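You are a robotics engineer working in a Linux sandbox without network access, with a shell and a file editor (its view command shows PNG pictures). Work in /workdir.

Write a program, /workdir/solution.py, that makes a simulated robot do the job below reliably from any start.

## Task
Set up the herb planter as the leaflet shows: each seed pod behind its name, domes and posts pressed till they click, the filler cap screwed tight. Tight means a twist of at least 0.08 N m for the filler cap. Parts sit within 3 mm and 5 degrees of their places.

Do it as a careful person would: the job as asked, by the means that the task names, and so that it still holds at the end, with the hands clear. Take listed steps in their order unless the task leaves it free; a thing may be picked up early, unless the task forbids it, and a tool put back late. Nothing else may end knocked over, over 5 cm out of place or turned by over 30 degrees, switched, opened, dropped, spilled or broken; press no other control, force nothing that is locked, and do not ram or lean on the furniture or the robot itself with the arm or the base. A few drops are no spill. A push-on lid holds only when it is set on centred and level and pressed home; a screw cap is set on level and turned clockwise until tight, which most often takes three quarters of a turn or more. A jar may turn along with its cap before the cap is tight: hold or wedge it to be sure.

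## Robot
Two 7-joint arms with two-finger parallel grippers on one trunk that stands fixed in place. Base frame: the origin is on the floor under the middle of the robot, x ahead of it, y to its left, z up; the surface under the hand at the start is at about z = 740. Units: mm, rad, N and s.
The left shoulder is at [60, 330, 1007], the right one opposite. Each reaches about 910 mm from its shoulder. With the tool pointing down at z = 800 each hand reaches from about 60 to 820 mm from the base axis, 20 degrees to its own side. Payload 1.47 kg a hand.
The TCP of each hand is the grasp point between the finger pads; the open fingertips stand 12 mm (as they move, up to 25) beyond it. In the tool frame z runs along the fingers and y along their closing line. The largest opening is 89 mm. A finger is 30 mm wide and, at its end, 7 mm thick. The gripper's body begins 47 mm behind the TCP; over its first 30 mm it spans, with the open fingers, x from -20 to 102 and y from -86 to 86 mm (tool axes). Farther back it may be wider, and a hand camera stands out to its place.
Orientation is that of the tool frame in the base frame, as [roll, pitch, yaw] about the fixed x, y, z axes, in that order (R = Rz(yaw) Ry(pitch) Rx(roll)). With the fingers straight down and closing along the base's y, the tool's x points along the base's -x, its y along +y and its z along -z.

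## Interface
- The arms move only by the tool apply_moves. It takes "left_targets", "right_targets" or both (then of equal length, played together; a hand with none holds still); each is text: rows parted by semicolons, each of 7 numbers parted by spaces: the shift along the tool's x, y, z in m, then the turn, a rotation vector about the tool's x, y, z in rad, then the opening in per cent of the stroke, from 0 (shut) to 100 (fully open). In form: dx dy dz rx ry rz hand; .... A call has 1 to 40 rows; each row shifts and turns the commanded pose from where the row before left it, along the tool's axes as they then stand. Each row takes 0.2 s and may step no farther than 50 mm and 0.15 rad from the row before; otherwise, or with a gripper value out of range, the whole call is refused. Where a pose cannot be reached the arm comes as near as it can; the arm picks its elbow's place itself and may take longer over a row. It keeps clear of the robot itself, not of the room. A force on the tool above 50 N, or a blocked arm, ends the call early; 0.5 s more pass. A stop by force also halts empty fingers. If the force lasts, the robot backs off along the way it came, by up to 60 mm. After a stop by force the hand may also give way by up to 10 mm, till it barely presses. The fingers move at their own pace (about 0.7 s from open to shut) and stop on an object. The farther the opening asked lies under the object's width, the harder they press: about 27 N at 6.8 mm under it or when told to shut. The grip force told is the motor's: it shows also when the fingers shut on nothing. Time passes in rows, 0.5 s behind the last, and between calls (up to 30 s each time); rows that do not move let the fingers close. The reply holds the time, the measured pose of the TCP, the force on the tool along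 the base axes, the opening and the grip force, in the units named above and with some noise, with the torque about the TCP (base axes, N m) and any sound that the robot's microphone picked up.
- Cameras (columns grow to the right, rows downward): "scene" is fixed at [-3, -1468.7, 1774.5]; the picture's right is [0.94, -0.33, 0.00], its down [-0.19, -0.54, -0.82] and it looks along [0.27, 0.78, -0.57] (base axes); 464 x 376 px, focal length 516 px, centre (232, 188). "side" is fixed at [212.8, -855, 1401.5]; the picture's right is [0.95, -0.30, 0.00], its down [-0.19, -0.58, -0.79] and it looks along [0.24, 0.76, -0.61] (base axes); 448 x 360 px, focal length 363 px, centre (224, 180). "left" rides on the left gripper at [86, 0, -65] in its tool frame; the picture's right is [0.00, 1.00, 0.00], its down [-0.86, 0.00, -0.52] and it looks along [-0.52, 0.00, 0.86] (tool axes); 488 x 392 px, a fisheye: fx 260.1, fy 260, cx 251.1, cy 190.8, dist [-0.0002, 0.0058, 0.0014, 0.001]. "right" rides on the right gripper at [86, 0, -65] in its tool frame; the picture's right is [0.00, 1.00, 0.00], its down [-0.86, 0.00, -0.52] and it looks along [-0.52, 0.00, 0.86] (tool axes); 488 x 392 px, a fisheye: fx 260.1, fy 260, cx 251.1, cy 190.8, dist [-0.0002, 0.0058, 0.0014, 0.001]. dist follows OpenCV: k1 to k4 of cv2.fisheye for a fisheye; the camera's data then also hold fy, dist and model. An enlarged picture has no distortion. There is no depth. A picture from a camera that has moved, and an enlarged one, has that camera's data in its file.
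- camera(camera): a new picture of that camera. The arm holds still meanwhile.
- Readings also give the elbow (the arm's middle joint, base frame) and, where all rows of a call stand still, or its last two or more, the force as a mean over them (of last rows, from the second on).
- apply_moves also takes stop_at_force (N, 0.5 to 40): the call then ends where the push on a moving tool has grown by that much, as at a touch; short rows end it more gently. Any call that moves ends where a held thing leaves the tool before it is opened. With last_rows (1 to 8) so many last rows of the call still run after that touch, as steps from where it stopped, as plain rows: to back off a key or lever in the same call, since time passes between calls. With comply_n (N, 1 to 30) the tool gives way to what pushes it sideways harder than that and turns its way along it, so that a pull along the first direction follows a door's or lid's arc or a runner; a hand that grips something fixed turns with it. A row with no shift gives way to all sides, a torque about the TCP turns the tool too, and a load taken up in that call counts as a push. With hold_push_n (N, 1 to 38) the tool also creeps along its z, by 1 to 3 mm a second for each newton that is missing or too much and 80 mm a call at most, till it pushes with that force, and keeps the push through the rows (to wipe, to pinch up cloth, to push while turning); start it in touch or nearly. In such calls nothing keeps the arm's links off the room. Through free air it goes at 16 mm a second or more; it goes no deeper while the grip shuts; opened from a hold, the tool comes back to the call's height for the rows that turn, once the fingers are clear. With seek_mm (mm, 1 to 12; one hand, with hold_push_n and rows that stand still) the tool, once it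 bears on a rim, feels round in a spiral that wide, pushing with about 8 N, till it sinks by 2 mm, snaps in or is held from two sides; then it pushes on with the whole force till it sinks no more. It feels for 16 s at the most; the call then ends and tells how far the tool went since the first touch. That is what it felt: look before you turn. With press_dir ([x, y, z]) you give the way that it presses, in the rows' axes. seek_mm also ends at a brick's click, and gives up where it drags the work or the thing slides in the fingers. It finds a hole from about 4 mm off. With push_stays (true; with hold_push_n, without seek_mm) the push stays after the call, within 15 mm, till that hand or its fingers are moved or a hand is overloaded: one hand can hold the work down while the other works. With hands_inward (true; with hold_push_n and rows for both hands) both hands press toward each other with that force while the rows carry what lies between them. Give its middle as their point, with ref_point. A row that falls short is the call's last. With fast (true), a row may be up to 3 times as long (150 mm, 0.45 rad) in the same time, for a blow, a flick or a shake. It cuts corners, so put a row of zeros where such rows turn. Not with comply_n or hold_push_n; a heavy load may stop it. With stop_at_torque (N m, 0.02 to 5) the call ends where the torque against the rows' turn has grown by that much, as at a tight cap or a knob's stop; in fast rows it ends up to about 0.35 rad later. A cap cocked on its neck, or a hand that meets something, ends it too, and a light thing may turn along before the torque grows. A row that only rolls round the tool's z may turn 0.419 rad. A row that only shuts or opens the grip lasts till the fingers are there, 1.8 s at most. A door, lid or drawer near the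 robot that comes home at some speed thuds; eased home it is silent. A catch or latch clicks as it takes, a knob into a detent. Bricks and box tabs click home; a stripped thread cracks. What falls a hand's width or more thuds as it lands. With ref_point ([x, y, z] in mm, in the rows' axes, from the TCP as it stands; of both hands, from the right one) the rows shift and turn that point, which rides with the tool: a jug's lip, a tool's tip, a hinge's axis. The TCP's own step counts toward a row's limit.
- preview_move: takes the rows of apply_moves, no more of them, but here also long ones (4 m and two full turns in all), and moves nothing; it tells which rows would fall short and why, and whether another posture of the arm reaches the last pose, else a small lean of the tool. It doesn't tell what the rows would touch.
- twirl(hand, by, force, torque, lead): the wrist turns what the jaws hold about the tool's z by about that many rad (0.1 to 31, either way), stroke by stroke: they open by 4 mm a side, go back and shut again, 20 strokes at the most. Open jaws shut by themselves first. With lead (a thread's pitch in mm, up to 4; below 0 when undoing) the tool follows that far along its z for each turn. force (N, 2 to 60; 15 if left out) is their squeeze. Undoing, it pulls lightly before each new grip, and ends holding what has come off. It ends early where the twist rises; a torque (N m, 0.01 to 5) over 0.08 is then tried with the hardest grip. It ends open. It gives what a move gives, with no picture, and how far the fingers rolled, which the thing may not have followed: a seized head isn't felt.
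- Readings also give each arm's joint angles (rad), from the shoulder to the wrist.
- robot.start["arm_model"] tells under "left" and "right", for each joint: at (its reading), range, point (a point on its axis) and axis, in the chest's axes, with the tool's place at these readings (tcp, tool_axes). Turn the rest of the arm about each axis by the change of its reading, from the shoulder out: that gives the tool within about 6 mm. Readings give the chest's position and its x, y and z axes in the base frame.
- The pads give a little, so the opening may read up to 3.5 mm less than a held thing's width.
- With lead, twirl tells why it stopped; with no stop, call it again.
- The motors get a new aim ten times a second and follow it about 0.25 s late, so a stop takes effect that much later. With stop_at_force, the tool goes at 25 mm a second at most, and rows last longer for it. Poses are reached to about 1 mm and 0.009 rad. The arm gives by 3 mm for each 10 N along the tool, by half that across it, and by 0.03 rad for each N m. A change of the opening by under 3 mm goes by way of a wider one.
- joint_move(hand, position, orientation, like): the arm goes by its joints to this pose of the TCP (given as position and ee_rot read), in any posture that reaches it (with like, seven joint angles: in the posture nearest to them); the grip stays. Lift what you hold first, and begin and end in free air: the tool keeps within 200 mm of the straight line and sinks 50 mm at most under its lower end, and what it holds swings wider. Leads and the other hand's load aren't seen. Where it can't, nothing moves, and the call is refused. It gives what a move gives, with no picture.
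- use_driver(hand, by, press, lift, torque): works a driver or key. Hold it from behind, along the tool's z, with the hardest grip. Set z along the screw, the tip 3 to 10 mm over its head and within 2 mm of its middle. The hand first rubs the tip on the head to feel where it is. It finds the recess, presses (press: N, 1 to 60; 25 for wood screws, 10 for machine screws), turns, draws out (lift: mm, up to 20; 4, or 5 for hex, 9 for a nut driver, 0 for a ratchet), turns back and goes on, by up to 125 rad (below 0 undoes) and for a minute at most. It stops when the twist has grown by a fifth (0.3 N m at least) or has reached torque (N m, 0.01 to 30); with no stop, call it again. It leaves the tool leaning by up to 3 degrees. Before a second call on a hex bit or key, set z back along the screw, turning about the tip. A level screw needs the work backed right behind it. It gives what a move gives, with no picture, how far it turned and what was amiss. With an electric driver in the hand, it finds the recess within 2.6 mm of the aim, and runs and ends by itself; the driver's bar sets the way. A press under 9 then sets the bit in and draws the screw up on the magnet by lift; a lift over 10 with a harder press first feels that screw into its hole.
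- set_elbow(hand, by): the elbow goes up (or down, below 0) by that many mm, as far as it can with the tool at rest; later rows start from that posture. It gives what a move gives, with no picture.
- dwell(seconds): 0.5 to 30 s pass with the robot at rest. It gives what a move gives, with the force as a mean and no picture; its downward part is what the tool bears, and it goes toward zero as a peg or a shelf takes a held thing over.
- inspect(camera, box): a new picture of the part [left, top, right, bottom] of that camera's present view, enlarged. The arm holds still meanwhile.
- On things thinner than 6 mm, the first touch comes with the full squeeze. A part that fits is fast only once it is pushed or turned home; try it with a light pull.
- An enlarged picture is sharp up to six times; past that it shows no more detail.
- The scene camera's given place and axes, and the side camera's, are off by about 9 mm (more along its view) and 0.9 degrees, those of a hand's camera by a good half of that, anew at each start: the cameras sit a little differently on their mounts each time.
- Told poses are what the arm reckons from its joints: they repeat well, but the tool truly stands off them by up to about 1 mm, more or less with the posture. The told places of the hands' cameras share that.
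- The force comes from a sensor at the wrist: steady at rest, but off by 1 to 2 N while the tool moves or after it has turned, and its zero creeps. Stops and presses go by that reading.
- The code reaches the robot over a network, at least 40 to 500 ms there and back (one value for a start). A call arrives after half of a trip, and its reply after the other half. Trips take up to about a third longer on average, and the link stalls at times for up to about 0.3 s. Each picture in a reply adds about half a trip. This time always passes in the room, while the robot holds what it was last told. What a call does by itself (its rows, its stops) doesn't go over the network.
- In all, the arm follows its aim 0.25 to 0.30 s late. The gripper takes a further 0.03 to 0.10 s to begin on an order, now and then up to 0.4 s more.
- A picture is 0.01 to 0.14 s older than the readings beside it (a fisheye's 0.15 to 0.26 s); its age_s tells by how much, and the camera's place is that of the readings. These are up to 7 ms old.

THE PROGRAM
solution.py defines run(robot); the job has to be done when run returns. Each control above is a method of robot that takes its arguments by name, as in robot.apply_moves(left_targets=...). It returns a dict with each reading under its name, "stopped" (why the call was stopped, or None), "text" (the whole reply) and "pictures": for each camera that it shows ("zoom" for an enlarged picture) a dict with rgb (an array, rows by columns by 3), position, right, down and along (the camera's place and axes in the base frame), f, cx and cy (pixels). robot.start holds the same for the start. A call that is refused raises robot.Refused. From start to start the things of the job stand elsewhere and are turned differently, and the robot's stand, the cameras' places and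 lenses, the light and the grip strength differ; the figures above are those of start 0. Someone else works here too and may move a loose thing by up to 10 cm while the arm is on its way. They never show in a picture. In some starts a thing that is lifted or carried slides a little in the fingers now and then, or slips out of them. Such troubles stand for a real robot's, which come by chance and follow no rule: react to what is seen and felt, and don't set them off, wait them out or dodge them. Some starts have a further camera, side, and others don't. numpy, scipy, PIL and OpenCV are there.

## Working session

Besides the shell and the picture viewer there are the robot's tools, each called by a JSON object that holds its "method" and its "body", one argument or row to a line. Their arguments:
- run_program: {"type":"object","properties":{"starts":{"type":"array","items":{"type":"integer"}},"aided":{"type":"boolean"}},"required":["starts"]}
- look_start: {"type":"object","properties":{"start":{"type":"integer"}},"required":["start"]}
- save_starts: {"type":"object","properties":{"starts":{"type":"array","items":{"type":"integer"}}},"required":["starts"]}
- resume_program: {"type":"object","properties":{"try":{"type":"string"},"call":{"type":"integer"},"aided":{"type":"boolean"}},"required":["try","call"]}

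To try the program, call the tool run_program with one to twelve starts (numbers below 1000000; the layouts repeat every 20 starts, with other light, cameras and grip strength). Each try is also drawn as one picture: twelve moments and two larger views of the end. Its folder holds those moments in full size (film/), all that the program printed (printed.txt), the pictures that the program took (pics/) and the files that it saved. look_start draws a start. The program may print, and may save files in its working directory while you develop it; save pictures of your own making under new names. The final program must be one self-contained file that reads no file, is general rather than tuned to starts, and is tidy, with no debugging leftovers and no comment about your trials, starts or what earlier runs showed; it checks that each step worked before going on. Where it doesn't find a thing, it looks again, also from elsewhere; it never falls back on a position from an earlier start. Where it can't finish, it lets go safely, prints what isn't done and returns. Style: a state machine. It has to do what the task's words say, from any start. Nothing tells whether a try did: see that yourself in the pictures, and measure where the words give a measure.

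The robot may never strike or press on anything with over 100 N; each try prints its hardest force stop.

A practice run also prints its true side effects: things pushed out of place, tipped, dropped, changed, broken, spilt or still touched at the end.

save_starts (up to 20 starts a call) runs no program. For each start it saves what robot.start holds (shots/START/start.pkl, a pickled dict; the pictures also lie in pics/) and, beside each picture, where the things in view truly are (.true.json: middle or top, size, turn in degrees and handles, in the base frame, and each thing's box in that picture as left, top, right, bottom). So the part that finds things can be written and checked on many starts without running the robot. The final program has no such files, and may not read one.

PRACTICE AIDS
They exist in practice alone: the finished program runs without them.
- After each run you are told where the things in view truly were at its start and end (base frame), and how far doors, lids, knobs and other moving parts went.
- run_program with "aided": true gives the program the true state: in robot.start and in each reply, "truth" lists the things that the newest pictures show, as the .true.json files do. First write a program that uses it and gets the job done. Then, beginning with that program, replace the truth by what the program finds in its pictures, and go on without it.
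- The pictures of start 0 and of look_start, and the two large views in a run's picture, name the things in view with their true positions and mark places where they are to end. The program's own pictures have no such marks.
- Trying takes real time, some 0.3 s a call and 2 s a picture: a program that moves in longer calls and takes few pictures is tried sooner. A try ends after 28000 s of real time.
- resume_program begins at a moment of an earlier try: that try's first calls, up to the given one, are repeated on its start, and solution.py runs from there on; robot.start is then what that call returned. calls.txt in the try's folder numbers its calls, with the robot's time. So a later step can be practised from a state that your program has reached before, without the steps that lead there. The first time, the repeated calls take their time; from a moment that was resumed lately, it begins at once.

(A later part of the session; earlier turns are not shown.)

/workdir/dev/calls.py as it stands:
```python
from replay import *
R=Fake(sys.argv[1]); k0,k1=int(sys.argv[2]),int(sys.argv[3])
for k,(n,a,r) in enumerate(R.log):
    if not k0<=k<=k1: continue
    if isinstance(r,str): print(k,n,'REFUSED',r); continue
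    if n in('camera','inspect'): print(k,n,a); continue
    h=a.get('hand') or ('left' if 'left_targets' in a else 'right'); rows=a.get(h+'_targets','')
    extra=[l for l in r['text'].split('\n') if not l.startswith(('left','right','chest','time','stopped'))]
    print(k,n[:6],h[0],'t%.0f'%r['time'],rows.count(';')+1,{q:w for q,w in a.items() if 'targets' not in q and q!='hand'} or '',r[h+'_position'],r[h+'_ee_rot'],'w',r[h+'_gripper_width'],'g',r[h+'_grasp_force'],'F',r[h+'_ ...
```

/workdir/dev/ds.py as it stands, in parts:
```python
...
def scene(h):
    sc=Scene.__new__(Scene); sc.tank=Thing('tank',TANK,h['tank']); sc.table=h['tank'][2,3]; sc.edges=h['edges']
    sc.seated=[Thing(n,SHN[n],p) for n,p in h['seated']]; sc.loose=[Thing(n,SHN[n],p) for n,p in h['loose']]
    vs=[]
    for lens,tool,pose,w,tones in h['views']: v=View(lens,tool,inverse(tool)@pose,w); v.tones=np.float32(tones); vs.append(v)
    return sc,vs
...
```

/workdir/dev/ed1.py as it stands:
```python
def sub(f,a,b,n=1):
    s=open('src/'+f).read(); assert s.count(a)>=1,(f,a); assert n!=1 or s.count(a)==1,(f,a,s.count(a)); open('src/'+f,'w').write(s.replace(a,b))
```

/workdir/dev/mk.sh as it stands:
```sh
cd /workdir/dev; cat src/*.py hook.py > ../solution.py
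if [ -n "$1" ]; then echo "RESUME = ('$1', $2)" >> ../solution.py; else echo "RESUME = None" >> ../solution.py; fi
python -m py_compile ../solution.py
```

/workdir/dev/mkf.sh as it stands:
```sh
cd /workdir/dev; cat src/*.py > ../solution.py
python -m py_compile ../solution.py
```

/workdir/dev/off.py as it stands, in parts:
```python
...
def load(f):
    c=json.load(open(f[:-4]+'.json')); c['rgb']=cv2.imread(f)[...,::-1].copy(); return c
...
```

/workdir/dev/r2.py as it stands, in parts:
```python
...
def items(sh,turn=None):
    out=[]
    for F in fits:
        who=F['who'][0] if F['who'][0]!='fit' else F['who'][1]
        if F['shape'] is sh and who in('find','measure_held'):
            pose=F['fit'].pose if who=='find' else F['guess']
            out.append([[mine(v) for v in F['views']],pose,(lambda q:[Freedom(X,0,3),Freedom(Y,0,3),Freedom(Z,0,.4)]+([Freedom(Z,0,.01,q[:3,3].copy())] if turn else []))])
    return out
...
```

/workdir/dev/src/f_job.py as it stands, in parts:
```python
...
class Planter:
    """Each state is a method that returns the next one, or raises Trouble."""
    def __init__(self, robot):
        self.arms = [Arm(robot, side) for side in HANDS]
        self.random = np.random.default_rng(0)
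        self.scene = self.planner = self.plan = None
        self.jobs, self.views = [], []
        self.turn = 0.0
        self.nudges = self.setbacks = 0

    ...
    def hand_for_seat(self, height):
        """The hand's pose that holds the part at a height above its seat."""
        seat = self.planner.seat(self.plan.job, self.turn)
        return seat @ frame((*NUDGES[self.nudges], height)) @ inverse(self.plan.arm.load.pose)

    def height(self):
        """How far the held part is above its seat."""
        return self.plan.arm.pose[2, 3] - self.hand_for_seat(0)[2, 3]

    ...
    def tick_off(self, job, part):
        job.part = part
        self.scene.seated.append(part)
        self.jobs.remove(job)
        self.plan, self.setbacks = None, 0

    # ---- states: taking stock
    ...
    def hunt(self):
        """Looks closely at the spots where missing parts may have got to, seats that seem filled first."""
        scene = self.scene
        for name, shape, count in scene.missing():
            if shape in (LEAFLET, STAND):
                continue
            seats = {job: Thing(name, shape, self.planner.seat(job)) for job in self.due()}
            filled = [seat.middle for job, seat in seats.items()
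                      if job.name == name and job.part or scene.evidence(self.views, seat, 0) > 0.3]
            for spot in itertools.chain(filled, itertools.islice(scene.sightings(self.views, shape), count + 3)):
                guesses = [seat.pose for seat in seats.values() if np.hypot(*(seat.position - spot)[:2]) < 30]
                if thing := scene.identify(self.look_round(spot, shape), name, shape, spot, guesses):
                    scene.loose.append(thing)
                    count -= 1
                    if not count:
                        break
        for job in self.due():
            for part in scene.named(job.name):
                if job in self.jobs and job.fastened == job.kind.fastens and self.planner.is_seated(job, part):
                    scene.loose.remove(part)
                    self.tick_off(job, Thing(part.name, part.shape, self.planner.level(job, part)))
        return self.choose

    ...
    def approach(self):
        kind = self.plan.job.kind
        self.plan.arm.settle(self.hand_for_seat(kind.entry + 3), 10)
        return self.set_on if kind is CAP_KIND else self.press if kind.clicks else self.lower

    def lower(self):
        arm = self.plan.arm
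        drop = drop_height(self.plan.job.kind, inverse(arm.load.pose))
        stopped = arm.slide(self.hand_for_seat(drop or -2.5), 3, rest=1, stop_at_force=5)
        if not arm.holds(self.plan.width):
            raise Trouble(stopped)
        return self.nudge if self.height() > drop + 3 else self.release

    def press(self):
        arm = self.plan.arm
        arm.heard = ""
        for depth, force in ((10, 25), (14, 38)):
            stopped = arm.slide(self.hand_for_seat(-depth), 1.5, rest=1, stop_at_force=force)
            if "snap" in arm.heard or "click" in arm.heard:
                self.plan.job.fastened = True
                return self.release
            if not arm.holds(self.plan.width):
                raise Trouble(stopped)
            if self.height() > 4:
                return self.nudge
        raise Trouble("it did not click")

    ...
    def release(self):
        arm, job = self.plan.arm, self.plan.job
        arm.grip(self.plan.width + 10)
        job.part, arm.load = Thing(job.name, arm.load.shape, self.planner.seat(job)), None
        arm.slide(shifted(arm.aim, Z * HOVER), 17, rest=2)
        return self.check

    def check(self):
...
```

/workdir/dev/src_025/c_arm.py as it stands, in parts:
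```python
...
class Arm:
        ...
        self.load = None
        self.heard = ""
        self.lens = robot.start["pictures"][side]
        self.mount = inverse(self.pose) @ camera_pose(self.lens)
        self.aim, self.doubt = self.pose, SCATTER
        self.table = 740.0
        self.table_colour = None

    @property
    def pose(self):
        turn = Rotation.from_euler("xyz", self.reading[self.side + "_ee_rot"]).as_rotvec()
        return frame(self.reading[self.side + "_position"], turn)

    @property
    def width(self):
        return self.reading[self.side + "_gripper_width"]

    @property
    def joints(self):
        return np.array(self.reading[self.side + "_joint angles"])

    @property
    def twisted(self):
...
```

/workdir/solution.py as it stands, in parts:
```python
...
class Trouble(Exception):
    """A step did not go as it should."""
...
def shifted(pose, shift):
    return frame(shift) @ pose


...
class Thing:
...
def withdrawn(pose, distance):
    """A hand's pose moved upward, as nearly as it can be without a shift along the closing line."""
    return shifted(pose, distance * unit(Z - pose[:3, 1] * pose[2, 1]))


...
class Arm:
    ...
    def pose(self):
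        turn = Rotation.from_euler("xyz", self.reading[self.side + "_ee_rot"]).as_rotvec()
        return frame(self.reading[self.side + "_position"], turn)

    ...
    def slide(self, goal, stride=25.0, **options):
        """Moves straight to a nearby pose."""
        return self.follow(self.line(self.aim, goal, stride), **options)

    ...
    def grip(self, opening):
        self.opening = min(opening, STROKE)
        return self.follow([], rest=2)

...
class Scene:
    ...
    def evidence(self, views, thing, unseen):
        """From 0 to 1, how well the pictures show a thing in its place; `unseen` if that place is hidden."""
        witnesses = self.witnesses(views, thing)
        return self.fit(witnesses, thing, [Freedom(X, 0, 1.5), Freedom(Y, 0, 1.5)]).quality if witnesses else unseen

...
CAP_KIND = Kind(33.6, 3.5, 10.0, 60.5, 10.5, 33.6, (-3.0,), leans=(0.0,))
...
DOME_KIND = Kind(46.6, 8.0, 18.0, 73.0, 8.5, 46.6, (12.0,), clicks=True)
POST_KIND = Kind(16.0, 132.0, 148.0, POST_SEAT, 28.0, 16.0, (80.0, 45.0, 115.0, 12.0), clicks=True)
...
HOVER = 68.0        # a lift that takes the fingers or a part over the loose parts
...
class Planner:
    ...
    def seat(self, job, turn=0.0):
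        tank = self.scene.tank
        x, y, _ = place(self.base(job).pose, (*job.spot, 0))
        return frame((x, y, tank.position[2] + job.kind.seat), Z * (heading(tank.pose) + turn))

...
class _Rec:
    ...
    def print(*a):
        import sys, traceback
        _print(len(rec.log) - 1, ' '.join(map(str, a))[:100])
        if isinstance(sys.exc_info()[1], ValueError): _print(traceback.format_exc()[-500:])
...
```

```bash
cd /workdir/dev; rm -rf src_027; cp -r src src_027; cat > e.py <<'E'
from ed1 import sub
f='src/f_job.py'
sub(f,'''        self.jobs, self.views = [], []
''','''        self.jobs, self.views, self.set_down = [], [], []
''')
sub(f,'''        self.plan, self.setbacks = None, 0
''','''        self.plan, self.setbacks, self.set_down = None, 0, []
''')
sub(f,'''        """Looks closely at the spots where missing parts may have got to, seats that seem filled first."""''',
'''        """Looks closely for missing parts: where one was set down, in seats that seem filled, and where its colour shows."""''')
sub(f,'''            filled = [seat.middle for job, seat in seats.items()
                      if job.name == name and job.part or scene.evidence(self.views, seat, 0) > 0.3]
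            for spot in itertools.chain(filled, itertools.islice(scene.sightings(self.views, shape), count + 3)):
                guesses = [seat.pose for seat in seats.values() if np.hypot(*(seat.position - spot)[:2]) < 30]
''','''            placed = [part for part in self.set_down if part.name == name]
            filled = [seat for job, seat in seats.items()
                      if job.name == name and job.part or scene.evidence(self.views, seat, 0) > 0.3]
            sightings = itertools.islice(scene.sightings(self.views, shape), count + 3)
            for spot in itertools.chain((part.middle for part in placed + filled), sightings):
                guesses = [part.pose for part in (*placed, *seats.values()) if np.hypot(*(part.middle - spot)[:2]) < 30]
''')
sub(f,'''        return self.set_on if kind is CAP_KIND else self.press if kind.clicks else self.lower
''','''        return {CAP_KIND: self.set_on, POST_KIND: self.enter, DOME_KIND: self.press}.get(kind, self.lower)
''')
sub(f,'''    def press(self):
        arm = self.plan.arm
        arm.heard = ""
        for depth, force in ((10, 25), (14, 38)):
            stopped = arm.slide(self.hand_for_seat(-depth), 1.5, rest=1, stop_at_force=force)
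''','''    def enter(self):
        """Feels a post into its socket; pressed on the rim, it would slide up between the fingers."""
        self.plan.arm.slide(self.hand_for_seat(POST_KIND.entry - 9), 1.0, rest=1, stop_at_force=8)
        return self.nudge if self.height() > POST_KIND.entry - 5 else self.press

    def press(self):
        """Presses till the click, and the deeper the farther the part has slid."""
        arm, depth = self.plan.arm, 10
        arm.heard = ""
        for force in (25, 38, 38, 38):
            stopped = arm.slide(self.hand_for_seat(-depth), 1.5, rest=1, stop_at_force=force)
''')
sub(f,'''                return self.nudge
        raise Trouble("it did not click")
''','''                return self.nudge
            depth = 14 - min(self.height(), 0)
        raise Trouble("it did not click")
''')
sub(f,'''        arm.grip(self.plan.width + 10)
        job.part, arm.load = Thing(job.name, arm.load.shape, self.planner.seat(job)), None
        arm.slide(shifted(arm.aim, Z * HOVER), 17, rest=2)
''','''        arm.grip(self.plan.width + 10)
        rise = HOVER - min(self.height(), 0)
        job.part, arm.load = Thing(job.name, arm.load.shape, self.planner.seat(job)), None
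        arm.slide(shifted(arm.aim, Z * rise), 17, rest=2)
''')
sub(f,'''        arm.grip(self.plan.width + 10)
        arm.load = None
        arm.slide(withdrawn(arm.aim, HOVER), 17)
''','''        arm.grip(self.plan.width + 10)
        self.set_down, arm.load = [arm.held], None
        arm.slide(withdrawn(arm.aim, HOVER), 17)
''')
E
python e.py
cat > post_test.py <<'E'


_st = dict(n=0, aside=False)
_approach, _carry = Planter.approach, Planter.carry
def approach(self):
    if self.plan.job.kind is POST_KIND:
        left = sum(j.kind is POST_KIND for j in self.jobs)
        if not _st.get(left):
            _st[left] = True
            self.plan.arm.load.pose[0, 3] += 4.5
            nxt = _approach(self)
            print('TEST offset', left)
            return nxt if left == 2 else self.press
    return _approach(self)
def carry(self):
    if self.plan.job.kind is POST_KIND and sum(j.kind is POST_KIND for j in self.jobs) == 1 and not _st['aside']:
        _st['aside'] = self.plan.aside = True
        print('TEST aside')
    return _carry(self)
Planter.approach, Planter.carry = approach, carry
E
sh mk.sh 027_start85 304; cat post_test.py >> ../solution.py; python -m py_compile ../solution.py; sed -n 300,308p /workdir/runs/027_start85/calls.txt | cut -c1-120; awk 'length>130' src/*.py
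```

```text
300 592.6 s apply_moves
301 596.5 s apply_moves
302 598.5 s apply_moves
303 600.4 s apply_moves
304 600.5 s inspect
305 604.4 s apply_moves
306 607.9 s apply_moves
307 608.0 s inspect
308 609.6 s apply_movesTraceback (most recent call last):
  File "/workdir/dev/e.py", line 3, in <module>
    sub(f,'''        self.jobs, self.views = [], []
    ~~~^^^^^^^^^^^^^^^^^^^^^^^^^^^^^^^^^^^^^^^^^^^^
    ''','''        self.jobs, self.views, self.set_down = [], [], []
    ^^^^^^^^^^^^^^^^^^^^^^^^^^^^^^^^^^^^^^^^^^^^^^^^^^^^^^^^^^^^^^^^
    ''')
    ^^^^
  File "/workdir/dev/ed1.py", line 2, in sub
    s=open('src/'+f).read(); assert s.count(a)>=1,(f,a); assert n!=1 or s.count(a)==1,(f,a,s.count(a)); open('src/'+f,'w').write(s.replace(a,b))
      ~~~~^^^^^^^^^^
FileNotFoundError: [Errno 2] No such file or directory: 'src/src/f_job.py'
```

```bash
cd /workdir/dev; sed -i "s#f='src/f_job.py'#f='f_job.py'#" e.py; python e.py; sh mk.sh 027_start85 304; cat post_test.py >> ../solution.py; python -m py_compile ../solution.py; awk 'length>130' src/*.py; diff src_027/f_job.py src/f_job.py | grep -c '^>'
```

```text
21
```

{"method": "resume_program", "body": {
  "try": "027_start85",
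  "call": 304
}}

```text
start 85: the program ran to its end; ended at 881 s after 118 calls; force stops 1, the hardest at 52 N; side effects: none; picture: runs/028_start85/film.png
truly, at the start (base frame, mm): planter tank middle [559.0, -65.0, 775.0], turned -89.0 degrees; planting deck middle [434.0, -91.0, 748.0], turned -89.0 degrees; net pot middle [444.0, 187.0, 767.0], turned 139.0 degrees; basil seed pod middle [771.0, -319.0, 772.0], turned -72.0 degrees; net pot middle [471.0, 265.0, 767.0], turned -85.0 degrees; sage seed pod middle [683.0, -305.0, 772.0], turned -100.0 degrees; net pot middle [803.0, 299.0, 767.0], turned -39.0 degrees; thyme seed pod middle [800.0, -370.0, 772.0], turned -152.0 degrees; net pot middle [552.0, 264.0, 767.0], turned -179.0 degrees; mint seed pod middle [730.0, -367.0, 772.0], turned 2.0 degrees; net pot middle [561.0, 189.0, 767.0], turned -104.0 degrees; chives seed pod middle [656.0, -355.0, 772.0], turned -71.0 degrees; lamp bar middle [714.0, -79.0, 750.0], turned -95.0 degrees; grow dome middle [451.0, -316.0, 755.0], turned -92.0 degrees; grow dome middle [460.0, -383.0, 755.0], turned -90.0 degrees; grow dome middle [440.0, -464.0, 755.0], turned 42.0 degrees
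truly, at the end (base frame, mm): planter tank middle [560.0, -65.0, 775.0], turned -89.0 degrees; planting deck middle [540.0, -66.0, 802.0], turned -89.0 degrees; net pot middle [538.0, 55.0, 795.0], turned 137.0 degrees; basil seed pod middle [538.0, 56.0, 802.0], turned -14.0 degrees; net pot middle [540.0, -5.0, 795.0], turned -133.0 degrees; sage seed pod middle [539.0, -6.0, 802.0], turned -55.0 degrees; net pot middle [543.0, -184.0, 795.0], turned -41.0 degrees; thyme seed pod middle [542.0, -66.0, 802.0], turned -84.0 degrees; net pot middle [541.0, -66.0, 795.0], turned 120.0 degrees; mint seed pod middle [542.0, -126.0, 802.0], turned 64.0 degrees; net pot middle [542.0, -125.0, 795.0], turned -147.0 degrees; chives seed pod middle [544.0, -184.0, 802.0], turned -12.0 degrees; lamp bar middle [539.0, -65.0, 947.0], turned -89.0 degrees; grow dome middle [542.0, -125.0, 828.0], turned -31.0 degrees; grow dome middle [541.0, -66.0, 828.0], turned -104.0 degrees; grow dome middle [538.0, 55.0, 828.0], turned 117.0 degrees
304 --- live
316 TEST offset 2
333 TEST aside
374 TEST offset 1
378 press (post): it did not click
422 The planter is set up.
real 478 cpu 58 calls 423
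```

```bash
cd /workdir/dev; python calls.py 028_start85 316 326 | cut -c1-230; echo; python calls.py 028_start85 372 402 | cut -c1-230
```

```text
316 apply_ l t654 4  [535.6, -231.7, 963.6] [3.138, -0.3, -0.761] w 16.1 g 28.0 F [0.1, -0.3, -0.4] Tz 0.0  
317 apply_ l t658 14 {'stop_at_force': 8} [536.6, -232.5, 960.1] [3.138, -0.309, -0.761] w 16.1 g 28.1 F [0.4, -0.3, 0.1] Tz 0.0 stopped in row 14 (left hand): the force on the tool changed by as much as  
318 apply_ l t660 6  [536.9, -232.4, 988.0] [3.138, -0.307, -0.761] w 16.1 g 28.0 F [0.0, 0.2, -1.0] Tz 0.0  
319 inspect {'camera': 'left', 'box': [181, 162, 349, 329]}
320 inspect {'camera': 'left', 'box': [201, 126, 309, 234]}
321 apply_ l t662 4  [538.2, -234.5, 964.2] [-3.138, -0.326, -0.765] w 16.1 g 27.9 F [0.3, 0.0, -0.5] Tz -0.01  
322 apply_ l t665 13 {'stop_at_force': 8} [538.3, -234.6, 953.1] [-3.14, -0.326, -0.763] w 16.1 g 27.4 F [0.1, 0.3, 0.0] Tz -0.01  
323 apply_ l t670 21 {'stop_at_force': 25} [538.6, -234.8, 932.1] [-3.14, -0.333, -0.763] w 16.1 g 27.9 F [-0.5, 1.3, 8.8] Tz 0.0  ['heard: snap']
324 apply_ l t671 2  [538.6, -234.6, 932.1] [-3.14, -0.335, -0.763] w 25.5 g 0.0 F [-0.1, -0.1, -0.1] Tz 0.0  
325 apply_ l t673 7  [538.2, -234.2, 992.6] [3.14, -0.326, -0.761] w 25.5 g 0.0 F [-0.3, -0.3, -0.5] Tz 0.01  
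326 inspect {'camera': 'left', 'box': [124, 68, 388, 332]}

372 inspect {'camera': 'left', 'box': [143, 120, 387, 364]}
373 inspect {'camera': 'left', 'box': [200, 80, 312, 191]}
374 apply_ l t774 4  [533.3, 109.7, 961.0] [3.14, -0.005, -1.028] w 16.1 g 27.8 F [-0.2, -0.2, -0.2] Tz 0.01  
375 apply_ l t781 29 {'stop_at_force': 25} [536.7, 106.5, 931.1] [3.14, -0.023, -1.028] w 15.6 g 28.2 F [-0.6, -1.4, 18.8] Tz 0.01  
376 apply_ l t784 12 {'stop_at_force': 38} [536.9, 105.6, 929.1] [-3.14, -0.016, -1.03] w 15.6 g 28.2 F [-0.4, -4.4, 36.7] Tz 0.04  
377 apply_ l t786 11 {'stop_at_force': 38} [538.6, 106.6, 929.7] [3.136, -0.018, -1.024] w 15.6 g 27.8 F [0.3, 0.0, 3.0] Tz 0.0 stopped in row 8 (left hand): the force on the tool passed its limit at 52  ['stops so far: 1, the har
378 apply_ l t789 12 {'stop_at_force': 38} [537.8, 106.7, 929.4] [-3.14, -0.023, -1.028] w 15.6 g 28.4 F [-1.6, -2.0, 23.3] Tz 0.02  ['stops so far: 1, the hardest at 52 N']
379 dwell r t791 1 {'seconds': 1.0} [329.6, -579.9, 1080.0] [3.14, 0.0, 0.941] w 88.9 g 0.0 F [-0.3, -0.2, -0.1] Tz 0.0  ['stops so far: 1, the hardest at 52 N']
380 dwell r t792 1 {'seconds': 1.0} [329.6, -580.0, 1080.0] [3.14, 0.0, 0.941] w 88.9 g 0.1 F [-0.3, -0.3, 0.2] Tz 0.0  ['stops so far: 1, the hardest at 52 N']
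381 apply_ l t795 5 {'stop_at_force': 15} [534.0, 109.7, 959.0] [3.14, -0.005, -1.026] w 15.6 g 28.0 F [0.2, 0.5, -0.7] Tz -0.01  ['stops so far: 1, the hardest at 52 N']
382 apply_ r t799 17  [610.5, -295.4, 1004.9] [3.14, 0.19, -1.007] w 88.9 g 0.1 F [-0.3, -0.6, 0.2] Tz -0.02  ['stops so far: 1, the hardest at 52 N']
383 camera {'camera': 'right'}
384 apply_ r t802 9  [485.6, -303.3, 1005.6] [3.14, 0.194, -2.007] w 88.9 g 0.0 F [-0.2, -0.5, 0.3] Tz 0.03  ['stops so far: 1, the hardest at 52 N']
385 camera {'camera': 'right'}
386 apply_ r t809 24  [330.0, -580.1, 1079.4] [-3.138, -0.002, 0.941] w 88.9 g 0.1 F [-0.3, -0.5, -0.1] Tz 0.0  ['stops so far: 1, the hardest at 52 N']
387 joint_ r t810 1 {'position': [330.0, -580.0, 1080.0], 'like': [0.1, -0.5, -0.7, 2.1, -0.3, 1.5, -1.4], 'orientation': [3.141592653589793, 2.220446049250313e-16, 0.9415926535897929]} [330.8, -579.7, 1080.1] [3.14, 0.002, 0.943]
388 apply_ l t812 4  [533.9, 110.3, 986.3] [3.136, -0.003, -1.027] w 15.6 g 28.3 F [0.3, 0.1, -0.5] Tz 0.0  ['stops so far: 1, the hardest at 52 N']
389 inspect {'camera': 'left', 'box': [144, 116, 387, 359]}
390 inspect {'camera': 'left', 'box': [200, 76, 312, 188]}
391 apply_ l t814 5  [536.6, 103.8, 954.0] [3.138, -0.02, -1.026] w 15.6 g 27.9 F [0.0, 0.0, -0.3] Tz 0.0  ['stops so far: 1, the hardest at 52 N']
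392 apply_ l t817 13 {'stop_at_force': 8} [537.2, 103.8, 941.6] [3.138, -0.02, -1.026] w 15.6 g 28.0 F [0.0, -0.3, -0.1] Tz 0.0  ['stops so far: 1, the hardest at 52 N']
393 apply_ l t822 21 {'stop_at_force': 25} [537.7, 102.9, 914.1] [3.14, -0.023, -1.026] w 15.6 g 27.1 F [1.1, -0.3, -0.3] Tz 0.0  ['stops so far: 1, the hardest at 52 N']
394 apply_ l t824 10 {'stop_at_force': 38} [536.1, 104.5, 901.9] [3.142, -0.04, -1.024] w 15.6 g 27.6 F [-1.4, 0.5, 3.8] Tz -0.01  ['heard: snap', 'stops so far: 1, the hardest at 52 N']
395 apply_ l t826 2  [535.8, 104.6, 902.4] [-3.14, -0.044, -1.023] w 25.5 g 0.1 F [-0.6, 0.8, 1.2] Tz 0.0  ['stops so far: 1, the hardest at 52 N']
396 apply_ l t829 8  [537.7, 104.3, 989.4] [3.135, -0.017, -1.032] w 25.5 g 0.0 F [-0.2, 0.0, -0.3] Tz 0.0  ['stops so far: 1, the hardest at 52 N']
397 inspect {'camera': 'left', 'box': [128, 28, 400, 299]}
398 apply_ l t833 16  [331.7, 579.3, 1083.9] [3.14, 0.007, -0.944] w 25.5 g 0.0 F [-0.2, -0.6, 0.1] Tz 0.0  ['stops so far: 1, the hardest at 52 N']
399 joint_ l t834 1 {'position': [330.0, 580.0, 1080.0], 'like': [0.1, -0.5, -0.7, 2.1, -0.3, 1.5, -1.4], 'orientation': [3.141592653589793, 2.220446049250313e-16, -0.9415926535897929]} [330.3, 580.2, 1079.8] [3.142, 0.004, -0.948
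400 apply_ r t839 22  [714.8, -79.3, 837.4] [-3.14, -0.002, 1.484] w 62.0 g 0.0 F [0.1, -0.7, 0.3] Tz 0.03  ['stops so far: 1, the hardest at 52 N']
401 camera {'camera': 'right'}
402 apply_ r t842 8 {'stop_at_force': 5} [713.7, -78.3, 787.2] [-3.14, -0.002, 1.484] w 62.0 g 0.1 F [-0.2, -0.2, -0.2] Tz 0.0  ['stops so far: 1, the hardest at 52 N']
```

View /workdir/runs/028_start85/film.png

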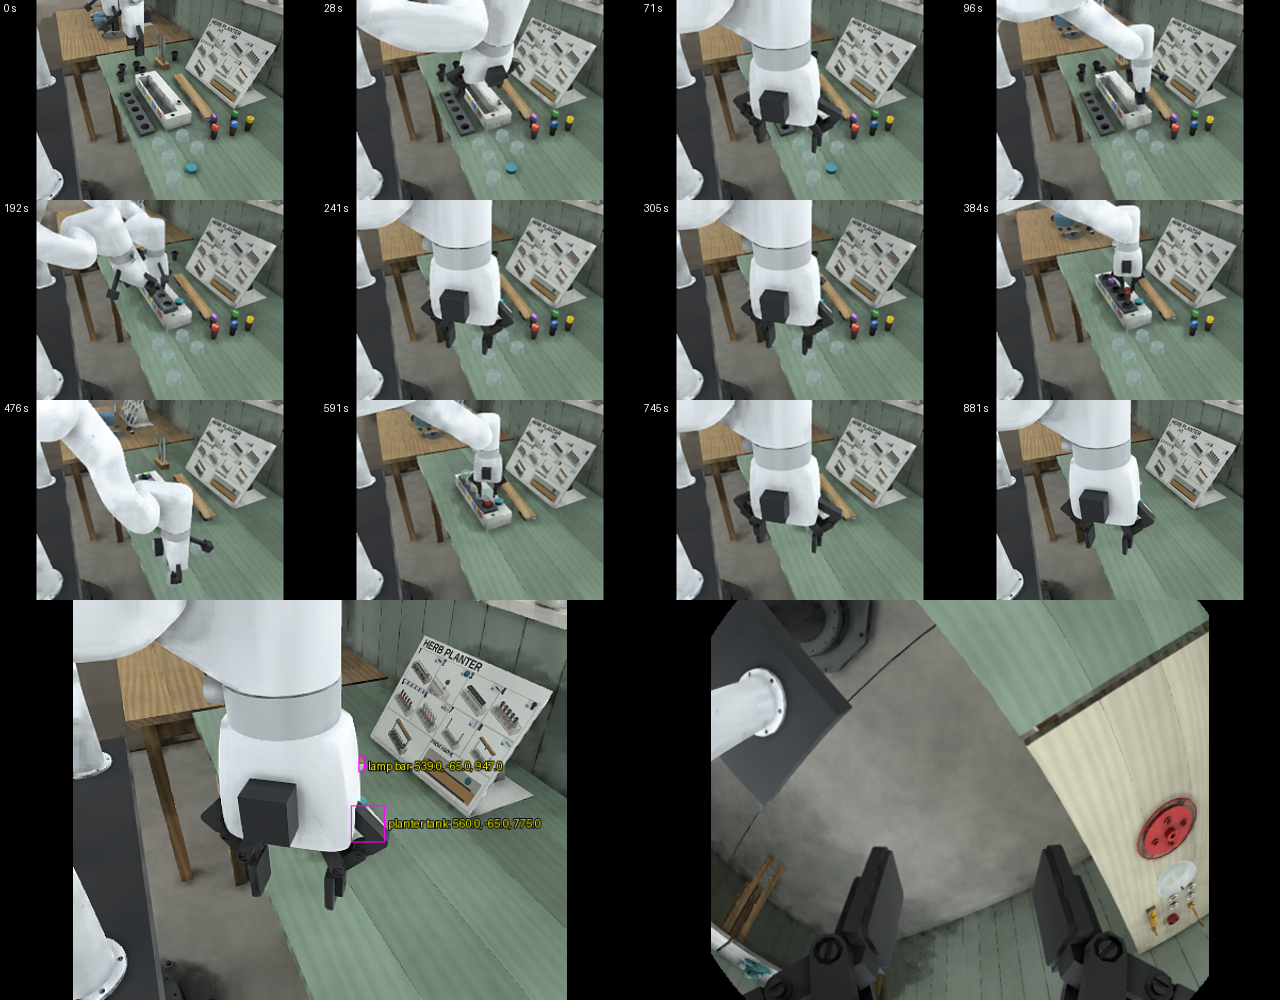

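```bash
cd /workdir/dev; cat > e.py <<'E'
from ed1 import sub
sub('f_job.py','''        for force in (25, 38, 38, 38):
''','''        for force in (25, 38, 38):
''')
sub('f_job.py','''                return self.nudge
            depth = 14 - min(self.height(), 0)
''','''                return self.nudge
            if arm.push > 30:
                break
            depth = 14 - min(self.height(), 0)
''')
sub('c_arm.py','''    @property
    def joints(self):
''','''    @property
    def push(self):
        return self.reading[self.side + "_ft_force"][2]

    @property
    def joints(self):
''')
E
python e.py; cat /workdir/runs/027_start89/printed.txt | cut -c1-150; k=$(grep -m1 'pick' /workdir/runs/027_start89/printed.txt | cut -d' ' -f1); python calls.py 027_start89 $((k-5)) $((k+4)) | cut -c1-330; python calls.py 027_start89 $((k+20)) $((k+50)) | grep -v camera | cut -c1-170 | tail -18
```

```text
61 pick (deck): the hand met something
388 The planter is set up.
real 1090 cpu 49 calls 389
56 apply_ r t166 14  [330.3, -580.2, 1079.9] [3.14, 0.0, 0.942] w 43.6 g 0.0 F [0.0, -0.4, -0.2] Tz 0.02  
57 apply_ l t170 20  [280.7, -103.1, 836.4] [-3.138, 0.002, -1.677] w 72.0 g 0.1 F [0.1, -0.7, -0.4] Tz 0.0  
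58 camera {'camera': 'left'}
59 apply_ l t173 8 {'stop_at_force': 5} [280.9, -102.9, 781.7] [-3.138, 0.002, -1.677] w 72.0 g 0.0 F [-0.1, -0.2, 0.2] Tz 0.0  
60 apply_ l t174 2  [280.9, -102.9, 781.8] [-3.138, 0.002, -1.677] w 72.0 g 0.0 F [0.0, -0.1, 0.1] Tz 0.0  
61 apply_ l t176 5 {'stop_at_force': 5} [281.3, -103.4, 773.6] [-3.133, 0.0, -1.675] w 72.0 g 0.0 F [-0.4, 0.2, 0.9] Tz 0.0 stopped in row 5 (left hand): the force on the tool changed by as much as w 
62 dwell r t178 1 {'seconds': 1.0} [330.2, -580.3, 1080.1] [3.14, 0.0, 0.942] w 43.6 g 0.0 F [0.0, 0.0, -0.2] Tz 0.01  
63 dwell r t179 1 {'seconds': 1.0} [330.2, -580.3, 1080.1] [3.14, 0.0, 0.942] w 43.6 g 0.1 F [0.1, 0.0, -0.3] Tz 0.02  
64 apply_ l t180 2  [281.4, -103.4, 773.7] [-3.135, 0.0, -1.675] w 80.0 g 0.1 F [-0.2, 0.1, 0.0] Tz 0.0  
65 apply_ l t184 7 {'stop_at_force': 15} [281.3, -103.8, 841.2] [-3.135, 0.0, -1.675] w 80.0 g 0.0 F [0.3, 0.2, -0.1] Tz 0.0  
87 apply_ r t225 5 {'stop_at_force': 5} [313.7, -67.0, 769.3] [-3.141, 0.001, 1.438] w 68.0 g 0.0 F [-0.2, -0.1, 0.0] Tz 0.0  
88 apply_ r t227 2  [313.7, -67.0, 769.5] [-3.141, 0.001, 1.438] w 58.0 g 27.5 F [-0.2, -0.2, 1.8] Tz -0.03  
89 apply_ r t228 4  [313.8, -67.2, 837.2] [-3.141, -0.001, 1.438] w 58.0 g 27.3 F [-0.4, 0.0, -1.3] Tz -0.01  
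90 apply_ r t231 8  [412.4, -59.3, 857.6] [-3.139, -0.002, 1.601] w 58.0 g 27.9 F [-0.1, 0.1, -1.0] Tz 0.0  
92 apply_ l t237 25  [364.3, 158.7, 970.0] [3.139, 0.34, 1.927] w 88.8 g 0.0 F [0.0, -0.2, 0.2] Tz 0.0  
95 apply_ l t246 40  [282.9, 97.4, 1008.3] [-3.141, 0.424, 2.866] w 88.8 g 0.1 F [0.6, -0.3, 0.9] Tz 0.02  
96 apply_ l t248 5  [281.1, 96.3, 958.8] [3.14, 0.424, 2.73] w 88.8 g 0.0 F [0.4, -0.1, 1.1] Tz 0.01  
99 apply_ r t250 4  [412.0, -58.8, 835.4] [-3.139, -0.002, 1.601] w 58.0 g 28.1 F [-0.1, 0.1, -0.9] Tz 0.0  
100 apply_ r t252 5 {'stop_at_force': 5} [411.5, -58.7, 827.2] [-3.139, 0.0, 1.602] w 58.0 g 27.7 F [0.1, 0.2, -0.3] Tz 0.0 stopped in row 5 (right hand): the force on th
101 apply_ r t253 2  [411.5, -58.9, 827.2] [-3.139, 0.0, 1.601] w 68.4 g 0.0 F [0.1, 0.0, 0.2] Tz 0.0  
102 apply_ r t255 6  [411.5, -59.0, 895.2] [-3.139, 0.0, 1.601] w 68.4 g 0.0 F [0.1, -0.1, 0.2] Tz 0.0  
104 apply_ l t261 23  [328.4, 580.2, 1081.4] [3.14, 0.004, -0.935] w 88.8 g 0.0 F [-0.3, -0.9, 0.6] Tz 0.0  
105 apply_ r t263 9  [366.2, 216.9, 866.2] [-3.138, -0.002, 1.047] w 60.4 g 0.0 F [0.1, -0.1, -0.5] Tz -0.01  
107 apply_ r t266 7 {'stop_at_force': 5} [366.4, 217.5, 821.5] [-3.138, -0.002, 1.047] w 60.4 g 0.0 F [0.3, 0.3, 0.0] Tz 0.0  
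108 apply_ r t267 2  [366.4, 217.5, 821.8] [-3.138, -0.003, 1.047] w 60.4 g 0.1 F [0.1, 0.2, 0.1] Tz 0.0  
109 apply_ r t269 7 {'stop_at_force': 5} [367.2, 217.6, 798.6] [-3.138, -0.002, 1.047] w 60.4 g 0.1 F [-0.2, -0.3, -0.2] Tz 0.0  
110 apply_ r t271 2  [366.7, 218.0, 798.7] [3.138, -0.002, 1.049] w 46.8 g 27.7 F [-0.2, -0.5, 0.3] Tz 0.0  
111 apply_ r t272 4  [367.0, 217.1, 866.7] [3.138, -0.002, 1.049] w 46.8 g 4.3 F [-0.2, -0.2, -0.6] Tz -0.01  
```

```bash
cd /workdir/dev; sh mkf.sh; cp ../solution.py final_029.py; awk 'length>130' ../solution.py; python -m pyflakes ../solution.py 2>&1 | head; grep -n "open(\|pickle\|truth\|RESUME" ../solution.py; tail -5 ../solution.py
```

```text
python3.13: No module named pyflakes
        return None


def run(robot):
    Planter(robot).run()
```

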